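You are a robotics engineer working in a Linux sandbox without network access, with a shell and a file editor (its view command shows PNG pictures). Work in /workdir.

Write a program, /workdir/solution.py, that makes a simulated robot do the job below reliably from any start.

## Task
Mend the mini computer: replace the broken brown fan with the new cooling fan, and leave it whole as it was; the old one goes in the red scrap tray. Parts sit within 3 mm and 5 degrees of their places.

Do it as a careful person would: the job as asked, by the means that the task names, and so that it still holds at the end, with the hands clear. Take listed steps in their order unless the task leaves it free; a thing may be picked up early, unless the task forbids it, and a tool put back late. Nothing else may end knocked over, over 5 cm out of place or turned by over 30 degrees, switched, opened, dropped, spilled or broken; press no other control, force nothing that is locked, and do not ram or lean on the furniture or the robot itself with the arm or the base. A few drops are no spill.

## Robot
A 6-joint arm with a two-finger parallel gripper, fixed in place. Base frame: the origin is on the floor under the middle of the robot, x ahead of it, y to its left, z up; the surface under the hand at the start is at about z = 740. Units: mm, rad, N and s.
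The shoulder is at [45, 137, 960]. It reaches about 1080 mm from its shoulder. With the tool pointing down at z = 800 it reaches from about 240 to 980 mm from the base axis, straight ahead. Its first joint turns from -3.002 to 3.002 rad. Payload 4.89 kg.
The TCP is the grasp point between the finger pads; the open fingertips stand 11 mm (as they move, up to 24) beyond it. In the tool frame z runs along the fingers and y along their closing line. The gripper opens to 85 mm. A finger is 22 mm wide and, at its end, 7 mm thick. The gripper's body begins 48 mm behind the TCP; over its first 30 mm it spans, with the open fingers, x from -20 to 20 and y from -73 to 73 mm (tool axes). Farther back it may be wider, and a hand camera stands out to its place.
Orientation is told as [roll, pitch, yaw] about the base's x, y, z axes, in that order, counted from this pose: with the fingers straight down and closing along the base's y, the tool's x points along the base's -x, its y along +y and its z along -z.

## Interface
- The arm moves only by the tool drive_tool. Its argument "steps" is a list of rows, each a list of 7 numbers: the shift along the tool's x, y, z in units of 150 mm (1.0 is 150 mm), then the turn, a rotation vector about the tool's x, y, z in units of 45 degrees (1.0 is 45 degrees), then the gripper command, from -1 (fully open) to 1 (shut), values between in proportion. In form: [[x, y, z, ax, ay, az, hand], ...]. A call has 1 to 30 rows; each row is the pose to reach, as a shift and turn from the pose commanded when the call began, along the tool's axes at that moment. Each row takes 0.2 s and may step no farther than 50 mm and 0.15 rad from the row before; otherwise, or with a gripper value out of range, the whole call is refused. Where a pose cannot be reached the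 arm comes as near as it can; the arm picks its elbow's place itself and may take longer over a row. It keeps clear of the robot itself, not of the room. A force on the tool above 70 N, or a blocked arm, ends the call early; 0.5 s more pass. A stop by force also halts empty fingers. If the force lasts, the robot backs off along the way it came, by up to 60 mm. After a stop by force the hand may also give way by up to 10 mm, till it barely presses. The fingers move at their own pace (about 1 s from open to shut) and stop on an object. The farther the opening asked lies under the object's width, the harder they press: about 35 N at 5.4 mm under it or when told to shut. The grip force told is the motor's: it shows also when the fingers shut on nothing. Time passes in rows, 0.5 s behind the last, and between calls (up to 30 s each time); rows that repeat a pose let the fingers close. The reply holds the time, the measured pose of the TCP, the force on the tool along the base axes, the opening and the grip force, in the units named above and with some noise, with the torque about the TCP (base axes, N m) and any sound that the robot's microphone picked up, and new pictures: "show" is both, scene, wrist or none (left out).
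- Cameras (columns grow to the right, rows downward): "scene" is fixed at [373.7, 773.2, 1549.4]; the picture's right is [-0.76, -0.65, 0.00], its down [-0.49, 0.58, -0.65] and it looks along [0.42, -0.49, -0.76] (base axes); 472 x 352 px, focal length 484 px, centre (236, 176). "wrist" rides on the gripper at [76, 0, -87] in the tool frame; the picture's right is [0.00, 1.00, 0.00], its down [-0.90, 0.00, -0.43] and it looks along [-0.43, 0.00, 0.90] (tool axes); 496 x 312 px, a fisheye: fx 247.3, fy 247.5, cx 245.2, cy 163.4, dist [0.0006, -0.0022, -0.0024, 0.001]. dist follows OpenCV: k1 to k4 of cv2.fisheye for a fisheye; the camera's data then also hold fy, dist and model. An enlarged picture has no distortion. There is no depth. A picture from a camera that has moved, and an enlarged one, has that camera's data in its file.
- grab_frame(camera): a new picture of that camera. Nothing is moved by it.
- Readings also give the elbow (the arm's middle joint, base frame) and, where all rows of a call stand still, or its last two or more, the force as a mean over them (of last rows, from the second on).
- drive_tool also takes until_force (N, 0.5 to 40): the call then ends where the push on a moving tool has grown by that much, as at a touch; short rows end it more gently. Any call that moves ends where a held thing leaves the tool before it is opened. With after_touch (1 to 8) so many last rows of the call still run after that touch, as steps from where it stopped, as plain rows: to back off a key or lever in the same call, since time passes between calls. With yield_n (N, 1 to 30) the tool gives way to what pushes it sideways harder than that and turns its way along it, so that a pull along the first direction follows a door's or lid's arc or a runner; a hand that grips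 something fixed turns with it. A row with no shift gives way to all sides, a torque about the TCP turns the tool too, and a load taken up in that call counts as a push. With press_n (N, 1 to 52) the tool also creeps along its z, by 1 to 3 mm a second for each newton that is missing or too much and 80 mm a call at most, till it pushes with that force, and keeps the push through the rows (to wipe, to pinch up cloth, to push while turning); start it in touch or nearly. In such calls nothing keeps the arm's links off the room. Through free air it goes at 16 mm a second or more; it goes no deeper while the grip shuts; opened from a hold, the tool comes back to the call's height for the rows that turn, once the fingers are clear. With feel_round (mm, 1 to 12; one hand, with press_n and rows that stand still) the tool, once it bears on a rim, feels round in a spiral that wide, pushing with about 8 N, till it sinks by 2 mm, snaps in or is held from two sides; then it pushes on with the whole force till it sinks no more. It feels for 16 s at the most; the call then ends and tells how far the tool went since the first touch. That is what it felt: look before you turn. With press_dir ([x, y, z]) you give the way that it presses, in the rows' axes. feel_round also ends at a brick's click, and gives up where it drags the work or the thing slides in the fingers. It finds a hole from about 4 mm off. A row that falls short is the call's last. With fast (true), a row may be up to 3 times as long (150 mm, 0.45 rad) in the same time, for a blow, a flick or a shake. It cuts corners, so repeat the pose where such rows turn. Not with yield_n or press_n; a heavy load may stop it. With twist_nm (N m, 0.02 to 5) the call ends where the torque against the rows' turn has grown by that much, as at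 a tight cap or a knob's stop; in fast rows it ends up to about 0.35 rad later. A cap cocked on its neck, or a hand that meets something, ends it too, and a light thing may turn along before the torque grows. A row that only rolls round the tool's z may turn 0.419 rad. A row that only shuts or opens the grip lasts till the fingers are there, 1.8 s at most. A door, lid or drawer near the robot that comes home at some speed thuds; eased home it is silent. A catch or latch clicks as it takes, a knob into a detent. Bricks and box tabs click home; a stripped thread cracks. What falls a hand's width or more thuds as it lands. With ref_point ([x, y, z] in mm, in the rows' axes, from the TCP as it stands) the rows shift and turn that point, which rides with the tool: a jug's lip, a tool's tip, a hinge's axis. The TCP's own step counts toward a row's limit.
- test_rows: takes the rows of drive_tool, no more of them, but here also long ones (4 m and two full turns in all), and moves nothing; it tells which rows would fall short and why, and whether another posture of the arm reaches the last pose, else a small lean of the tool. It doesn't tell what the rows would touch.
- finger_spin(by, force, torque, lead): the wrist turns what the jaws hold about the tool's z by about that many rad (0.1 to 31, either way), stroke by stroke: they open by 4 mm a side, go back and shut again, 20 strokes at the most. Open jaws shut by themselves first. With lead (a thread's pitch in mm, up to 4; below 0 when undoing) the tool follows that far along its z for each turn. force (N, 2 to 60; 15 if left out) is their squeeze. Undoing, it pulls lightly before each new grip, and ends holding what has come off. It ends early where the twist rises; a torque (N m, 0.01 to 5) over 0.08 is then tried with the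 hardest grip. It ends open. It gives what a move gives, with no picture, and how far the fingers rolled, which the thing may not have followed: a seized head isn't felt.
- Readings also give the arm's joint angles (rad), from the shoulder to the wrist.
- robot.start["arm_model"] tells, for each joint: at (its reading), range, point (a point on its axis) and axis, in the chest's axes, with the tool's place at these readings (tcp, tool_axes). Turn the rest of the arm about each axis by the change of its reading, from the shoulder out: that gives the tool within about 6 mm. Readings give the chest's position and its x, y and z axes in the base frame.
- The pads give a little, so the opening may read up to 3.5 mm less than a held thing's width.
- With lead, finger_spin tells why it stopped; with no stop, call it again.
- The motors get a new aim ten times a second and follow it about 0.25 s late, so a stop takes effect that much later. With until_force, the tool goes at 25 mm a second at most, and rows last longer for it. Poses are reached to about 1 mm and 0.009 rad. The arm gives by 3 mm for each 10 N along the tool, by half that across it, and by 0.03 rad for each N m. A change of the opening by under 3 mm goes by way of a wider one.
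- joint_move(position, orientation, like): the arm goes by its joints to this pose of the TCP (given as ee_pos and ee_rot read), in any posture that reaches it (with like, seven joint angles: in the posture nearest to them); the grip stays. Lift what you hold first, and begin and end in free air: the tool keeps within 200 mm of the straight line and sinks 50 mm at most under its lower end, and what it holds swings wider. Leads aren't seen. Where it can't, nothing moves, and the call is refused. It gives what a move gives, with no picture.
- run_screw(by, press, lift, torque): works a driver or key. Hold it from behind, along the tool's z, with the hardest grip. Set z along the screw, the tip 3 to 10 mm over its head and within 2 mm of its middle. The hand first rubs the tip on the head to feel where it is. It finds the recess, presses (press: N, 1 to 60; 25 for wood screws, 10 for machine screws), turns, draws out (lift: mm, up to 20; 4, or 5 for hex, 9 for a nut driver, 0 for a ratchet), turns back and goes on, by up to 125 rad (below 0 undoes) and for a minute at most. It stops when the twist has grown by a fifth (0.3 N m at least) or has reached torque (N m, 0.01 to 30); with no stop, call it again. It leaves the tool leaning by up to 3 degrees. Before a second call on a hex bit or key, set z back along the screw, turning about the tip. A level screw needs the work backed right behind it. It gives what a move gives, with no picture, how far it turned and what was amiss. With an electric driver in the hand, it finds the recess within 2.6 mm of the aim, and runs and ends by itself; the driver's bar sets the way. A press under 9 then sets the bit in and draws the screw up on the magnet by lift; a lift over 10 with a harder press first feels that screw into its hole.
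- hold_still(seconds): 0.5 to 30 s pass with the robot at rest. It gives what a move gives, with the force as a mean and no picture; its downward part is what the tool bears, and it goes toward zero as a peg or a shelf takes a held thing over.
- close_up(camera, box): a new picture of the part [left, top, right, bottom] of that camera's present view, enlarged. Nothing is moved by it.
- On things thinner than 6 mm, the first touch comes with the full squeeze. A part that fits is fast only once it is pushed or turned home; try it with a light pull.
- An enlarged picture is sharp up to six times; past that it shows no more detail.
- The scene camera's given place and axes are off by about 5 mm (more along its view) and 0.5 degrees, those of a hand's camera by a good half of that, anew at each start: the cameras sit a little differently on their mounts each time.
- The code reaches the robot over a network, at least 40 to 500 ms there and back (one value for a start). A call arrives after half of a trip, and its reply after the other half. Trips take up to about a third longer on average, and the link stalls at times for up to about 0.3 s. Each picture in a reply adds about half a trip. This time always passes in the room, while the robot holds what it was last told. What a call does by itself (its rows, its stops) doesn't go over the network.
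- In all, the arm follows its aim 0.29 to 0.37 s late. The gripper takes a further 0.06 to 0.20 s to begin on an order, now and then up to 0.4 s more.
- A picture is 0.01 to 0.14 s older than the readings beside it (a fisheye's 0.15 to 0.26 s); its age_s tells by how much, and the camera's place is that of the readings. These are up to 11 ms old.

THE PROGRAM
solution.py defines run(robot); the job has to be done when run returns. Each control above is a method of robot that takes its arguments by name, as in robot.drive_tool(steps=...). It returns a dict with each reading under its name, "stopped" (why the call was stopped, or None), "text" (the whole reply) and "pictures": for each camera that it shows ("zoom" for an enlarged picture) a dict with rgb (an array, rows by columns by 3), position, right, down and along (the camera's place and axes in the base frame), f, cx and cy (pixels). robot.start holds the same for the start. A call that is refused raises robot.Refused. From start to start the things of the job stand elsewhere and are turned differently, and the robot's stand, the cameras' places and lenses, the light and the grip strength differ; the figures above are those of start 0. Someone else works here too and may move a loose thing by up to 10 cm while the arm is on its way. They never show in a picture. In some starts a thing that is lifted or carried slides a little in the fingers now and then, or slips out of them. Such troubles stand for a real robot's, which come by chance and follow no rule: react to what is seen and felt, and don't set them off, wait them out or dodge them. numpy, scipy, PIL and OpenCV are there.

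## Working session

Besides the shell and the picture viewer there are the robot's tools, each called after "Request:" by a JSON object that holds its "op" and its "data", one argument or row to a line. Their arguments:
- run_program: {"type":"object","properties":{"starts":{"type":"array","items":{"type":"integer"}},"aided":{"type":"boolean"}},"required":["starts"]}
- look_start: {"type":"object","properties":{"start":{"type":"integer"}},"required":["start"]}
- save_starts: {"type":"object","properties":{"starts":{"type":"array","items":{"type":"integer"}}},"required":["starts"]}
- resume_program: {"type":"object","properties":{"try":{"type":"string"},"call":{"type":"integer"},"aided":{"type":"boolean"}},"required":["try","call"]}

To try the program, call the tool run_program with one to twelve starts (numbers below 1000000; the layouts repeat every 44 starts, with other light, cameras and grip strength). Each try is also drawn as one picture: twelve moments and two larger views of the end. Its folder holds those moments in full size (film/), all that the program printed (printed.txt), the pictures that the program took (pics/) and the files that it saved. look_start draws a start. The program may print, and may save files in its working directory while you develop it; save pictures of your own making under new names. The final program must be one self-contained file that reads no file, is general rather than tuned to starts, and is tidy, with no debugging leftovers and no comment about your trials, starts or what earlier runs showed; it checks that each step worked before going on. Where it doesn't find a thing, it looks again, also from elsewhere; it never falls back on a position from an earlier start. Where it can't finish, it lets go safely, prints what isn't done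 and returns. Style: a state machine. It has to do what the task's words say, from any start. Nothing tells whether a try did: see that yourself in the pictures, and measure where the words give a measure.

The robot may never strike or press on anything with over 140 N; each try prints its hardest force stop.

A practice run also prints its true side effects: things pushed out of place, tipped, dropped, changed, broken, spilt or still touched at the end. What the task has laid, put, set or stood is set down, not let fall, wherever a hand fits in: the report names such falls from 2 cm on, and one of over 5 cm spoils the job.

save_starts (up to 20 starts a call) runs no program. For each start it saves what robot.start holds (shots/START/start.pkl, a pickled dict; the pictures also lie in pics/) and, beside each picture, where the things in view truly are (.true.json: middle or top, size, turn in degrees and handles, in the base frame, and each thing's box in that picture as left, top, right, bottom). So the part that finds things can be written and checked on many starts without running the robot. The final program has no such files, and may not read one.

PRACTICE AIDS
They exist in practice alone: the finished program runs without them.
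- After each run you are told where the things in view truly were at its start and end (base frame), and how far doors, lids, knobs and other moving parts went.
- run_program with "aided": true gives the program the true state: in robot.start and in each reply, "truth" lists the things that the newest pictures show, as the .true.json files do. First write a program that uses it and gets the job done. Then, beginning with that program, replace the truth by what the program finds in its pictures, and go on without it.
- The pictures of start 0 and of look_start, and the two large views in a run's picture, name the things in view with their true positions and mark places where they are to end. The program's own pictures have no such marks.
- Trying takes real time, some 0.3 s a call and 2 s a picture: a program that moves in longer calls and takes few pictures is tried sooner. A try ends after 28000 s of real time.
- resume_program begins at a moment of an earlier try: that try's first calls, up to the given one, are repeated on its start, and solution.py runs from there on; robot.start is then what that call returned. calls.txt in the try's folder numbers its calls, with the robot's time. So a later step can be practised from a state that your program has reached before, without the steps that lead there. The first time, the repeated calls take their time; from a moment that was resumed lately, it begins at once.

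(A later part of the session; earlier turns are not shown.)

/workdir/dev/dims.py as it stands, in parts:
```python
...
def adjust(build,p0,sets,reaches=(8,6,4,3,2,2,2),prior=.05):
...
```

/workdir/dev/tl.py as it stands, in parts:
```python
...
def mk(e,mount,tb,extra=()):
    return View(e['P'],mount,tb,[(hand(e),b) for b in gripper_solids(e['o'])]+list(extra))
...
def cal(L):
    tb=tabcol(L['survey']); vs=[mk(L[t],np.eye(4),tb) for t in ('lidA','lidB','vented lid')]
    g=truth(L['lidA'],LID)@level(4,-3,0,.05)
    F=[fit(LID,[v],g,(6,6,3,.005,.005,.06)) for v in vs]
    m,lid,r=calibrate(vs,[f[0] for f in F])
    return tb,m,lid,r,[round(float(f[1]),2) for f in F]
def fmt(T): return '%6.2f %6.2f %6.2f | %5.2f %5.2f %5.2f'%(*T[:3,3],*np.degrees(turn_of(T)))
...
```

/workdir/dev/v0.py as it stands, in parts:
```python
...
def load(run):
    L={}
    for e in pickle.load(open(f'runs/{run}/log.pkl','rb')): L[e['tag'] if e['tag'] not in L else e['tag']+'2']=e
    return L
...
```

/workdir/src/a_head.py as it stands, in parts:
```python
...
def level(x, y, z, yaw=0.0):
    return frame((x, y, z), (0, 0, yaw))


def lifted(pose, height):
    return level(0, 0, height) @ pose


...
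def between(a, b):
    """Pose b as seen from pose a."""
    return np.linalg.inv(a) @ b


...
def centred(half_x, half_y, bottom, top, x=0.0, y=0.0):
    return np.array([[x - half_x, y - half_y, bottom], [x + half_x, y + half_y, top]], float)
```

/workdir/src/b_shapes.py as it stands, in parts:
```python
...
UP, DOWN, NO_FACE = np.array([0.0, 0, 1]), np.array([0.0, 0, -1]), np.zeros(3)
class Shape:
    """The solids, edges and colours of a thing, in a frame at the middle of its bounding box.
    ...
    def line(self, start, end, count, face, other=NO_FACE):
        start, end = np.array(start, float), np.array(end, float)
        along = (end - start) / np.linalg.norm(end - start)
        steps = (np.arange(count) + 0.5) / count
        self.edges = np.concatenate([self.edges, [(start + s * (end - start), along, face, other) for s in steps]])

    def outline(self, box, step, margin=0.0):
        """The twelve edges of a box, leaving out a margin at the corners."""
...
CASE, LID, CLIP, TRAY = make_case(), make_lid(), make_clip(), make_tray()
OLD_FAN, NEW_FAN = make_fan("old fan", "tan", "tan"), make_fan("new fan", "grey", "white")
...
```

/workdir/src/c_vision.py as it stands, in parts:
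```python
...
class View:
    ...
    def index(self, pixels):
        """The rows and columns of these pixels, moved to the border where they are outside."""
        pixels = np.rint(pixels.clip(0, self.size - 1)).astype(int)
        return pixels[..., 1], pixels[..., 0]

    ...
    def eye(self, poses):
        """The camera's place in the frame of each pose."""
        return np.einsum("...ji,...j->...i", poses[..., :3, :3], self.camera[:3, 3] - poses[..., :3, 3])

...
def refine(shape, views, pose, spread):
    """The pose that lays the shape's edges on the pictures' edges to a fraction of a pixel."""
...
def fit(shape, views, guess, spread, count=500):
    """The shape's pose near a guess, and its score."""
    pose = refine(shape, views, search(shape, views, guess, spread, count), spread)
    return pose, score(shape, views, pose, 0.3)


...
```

View /workdir/dev/s.png

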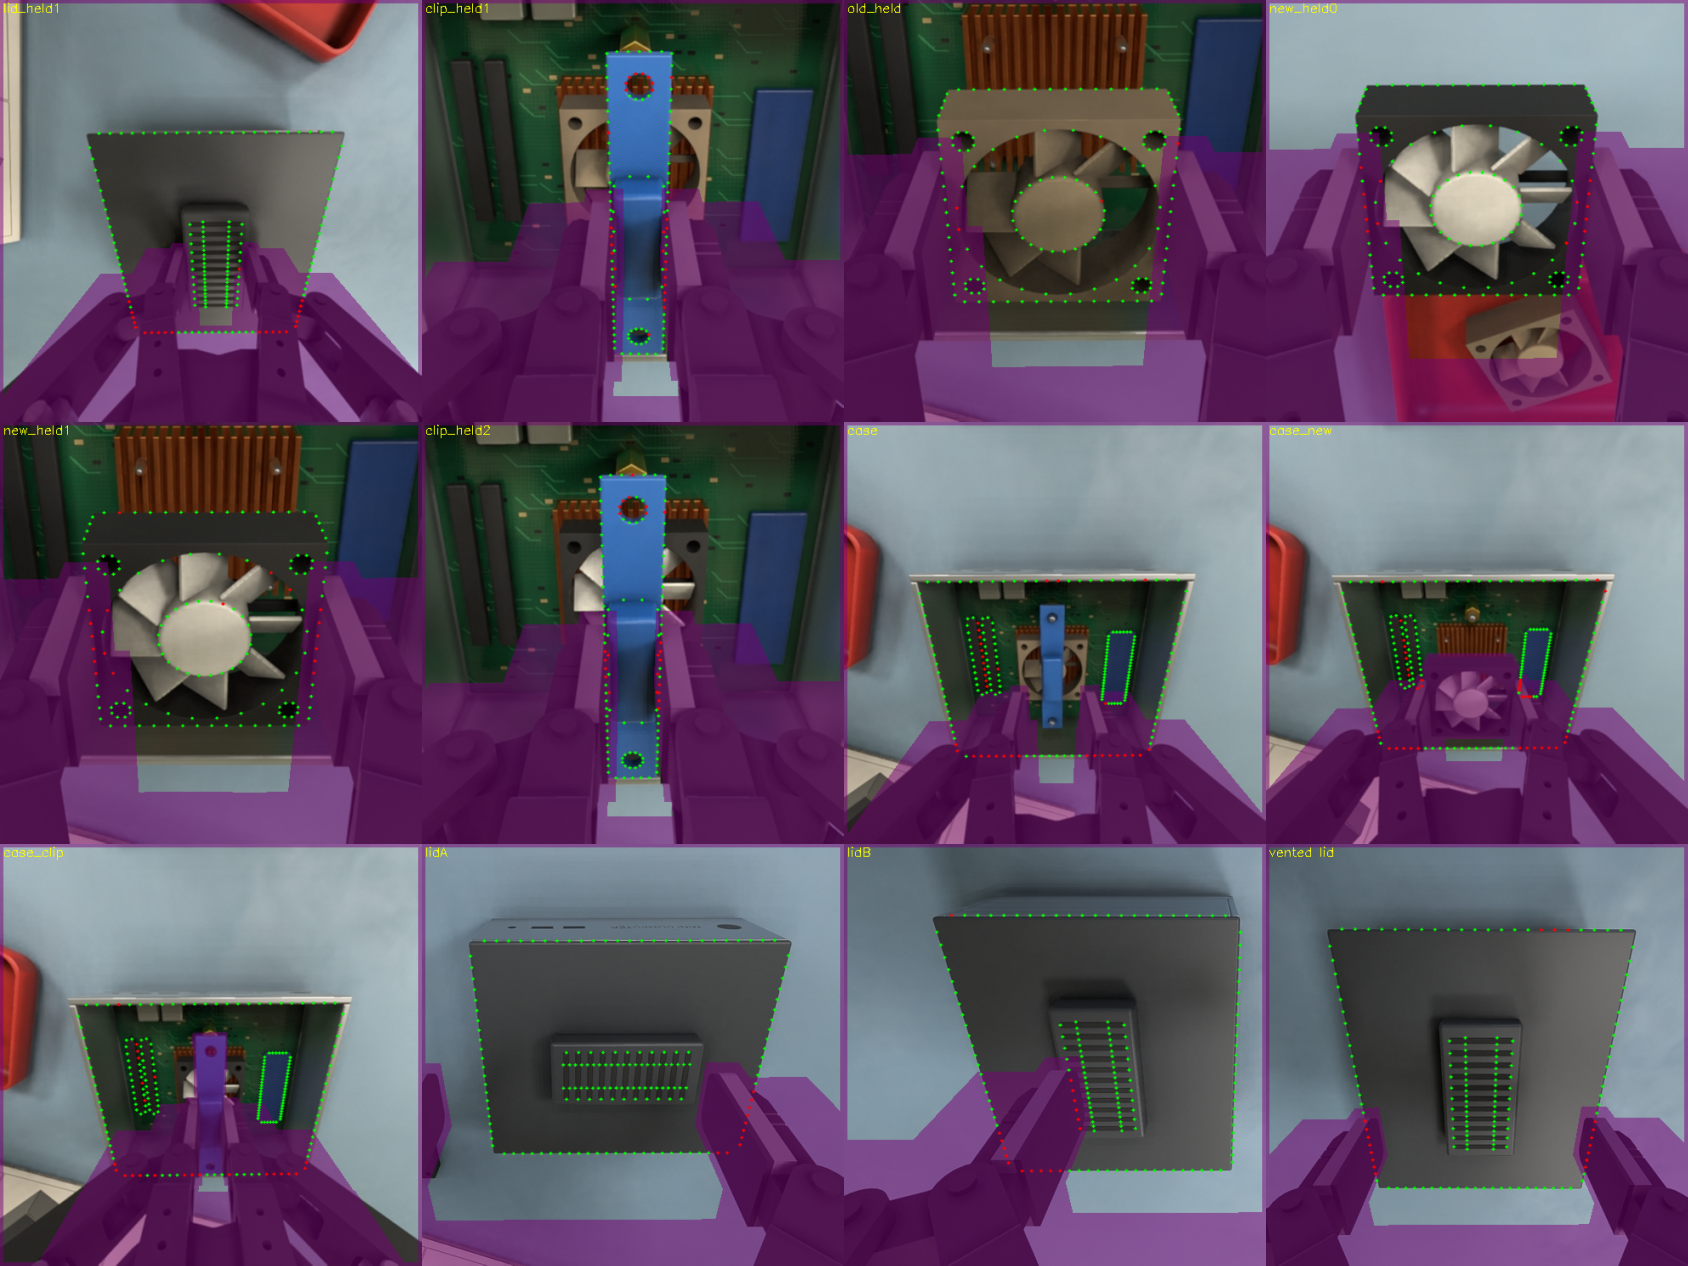

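```bash
cd /workdir && python3 - <<'E'
d=open('dev/dims.py').read()
d=d[:d.index('C={}')]+'''
def case(sx,sy,shx,shy,sz,slo,r1,r2,ry,rhx,rhy,rz,rlo,near,far):
    c=Shape('case',[centred(80,70,-30,30)],1)
    c.outline(centred(shx,shy,slo,sz,sx,sy),3.1,2)
    for r in (r1,r2): c.outline(centred(rhx,rhy,rlo,rz,r,ry),6.1,1.5)
    for ax,h,l in ((0,76,63),(1,66,73)):
        for s in (1,-1):
            n=np.eye(3)[ax]*s; t=np.eye(3)[1-ax]*l
            c.line(n*(h+near)-t+UP*29.5,n*(h+near)+t+UP*29.5,20,UP,-n); c.line(n*(h+far)-t+UP*30,n*(h+far)+t+UP*30,20,-n)
    return c
S=[]
for run in ('008_start10','008_start38','008_start16','008_start2','008_start22','008_start46','010_start9','010_start23'):
    L=load(run); tb,m,lid,r,q=cal(L); c=lifted(lid,-35)
    vs=[mk(L[t],m,tb) for t in (['case','blue fan clip'] if run<'010' else [f'{t}{k}' for t in ('case','in') for k in range(4)])]
    S.append((vs,fit(CASE,vs,c,(1,1,0,0,0,.01))[0],1,c,run,L,tb,m))
sh,P=adjust(case,dict(sx=-57,sy=12.1,shx=10.5,shy=34.4,sz=-14.8,slo=-16.5,r1=52,r2=64,ry=0,rhx=3.25,rhy=34.3,rz=-12.5,rlo=-19.5,near=0,far=.4),[s[:3] for s in S],(3,3,2,2,2))
for s,T in zip(S,P):
    print(s[4],'vs lid',fmt(between(s[3],T))[:14],'per view',[np.round(between(T,refine(sh,[v],T,(1,1,0,0,0,.01)))[:2,3],2).tolist() for v in s[0][:4]],end=' ')
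    if s[4]<'010':
        print('clip',fmt(between(T,fit(CLIP,s[0][1:],T@level(0,0,18.5,np.pi/2),(1,1,0,0,0,.01))[0]))[:14],end=' ')
        print('fan',fmt(between(T,fit(OLD_FAN,[mk(s[5]['broken brown fan'],s[7],s[6])],T@level(0,0,3.5),(1,1,0,0,0,.01))[0]))[:14],end='')
    print()
'''
open('dev/dims2.py','w').write(d)
E
python3 dev/dims2.py | grep -v '^    '
```

```text
{'sx': -57.05, 'sy': 12.25, 'shx': 10.52, 'shy': 34.37, 'sz': -14.66, 'slo': -16.15, 'r1': 52.05, 'r2': 64.05, 'ry': 0.35, 'rhx': 3.21, 'rhy': 34.22, 'rz': -12.46, 'rlo': -19.41, 'near': 0.46, 'far': 0.32} med 0.45
008_start10 vs lid  -0.11   0.05  per view [[-0.14, -0.14], [-0.02, -0.63]] clip   0.15   0.10  fan  -0.12   0.04 
008_start38 vs lid   0.08  -0.86  per view [[0.12, -0.02], [-0.12, -0.04]] clip  -0.11   0.54  fan   0.08   0.44 
008_start16 vs lid   0.35  -0.68  per view [[0.04, 0.1], [-0.05, -0.04]] clip  -0.07   0.29  fan   0.23   0.22 
008_start2 vs lid  -0.04  -1.64  per view [[-0.26, -0.03], [0.06, 0.22]] clip   0.04   0.56  fan  -0.01  -0.01 
008_start22 vs lid   0.59  -0.20  per view [[0.09, -0.03], [-0.04, 0.02]] clip  -0.12   0.18  fan  -0.43   0.11 
008_start46 vs lid  -0.30  -1.25  per view [[-0.31, -0.03], [0.06, -0.01]] clip   0.13   0.49  fan   0.39   0.48 
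010_start9 vs lid   0.36  -0.40  per view [[-0.02, -0.23], [0.22, 0.21], [-0.02, -0.32], [-0.1, -0.16]] 
010_start23 vs lid   0.07  -0.46  per view [[-0.08, -0.01], [-0.01, -0.15], [0.19, 0.16], [-0.13, 0.13]] 
```

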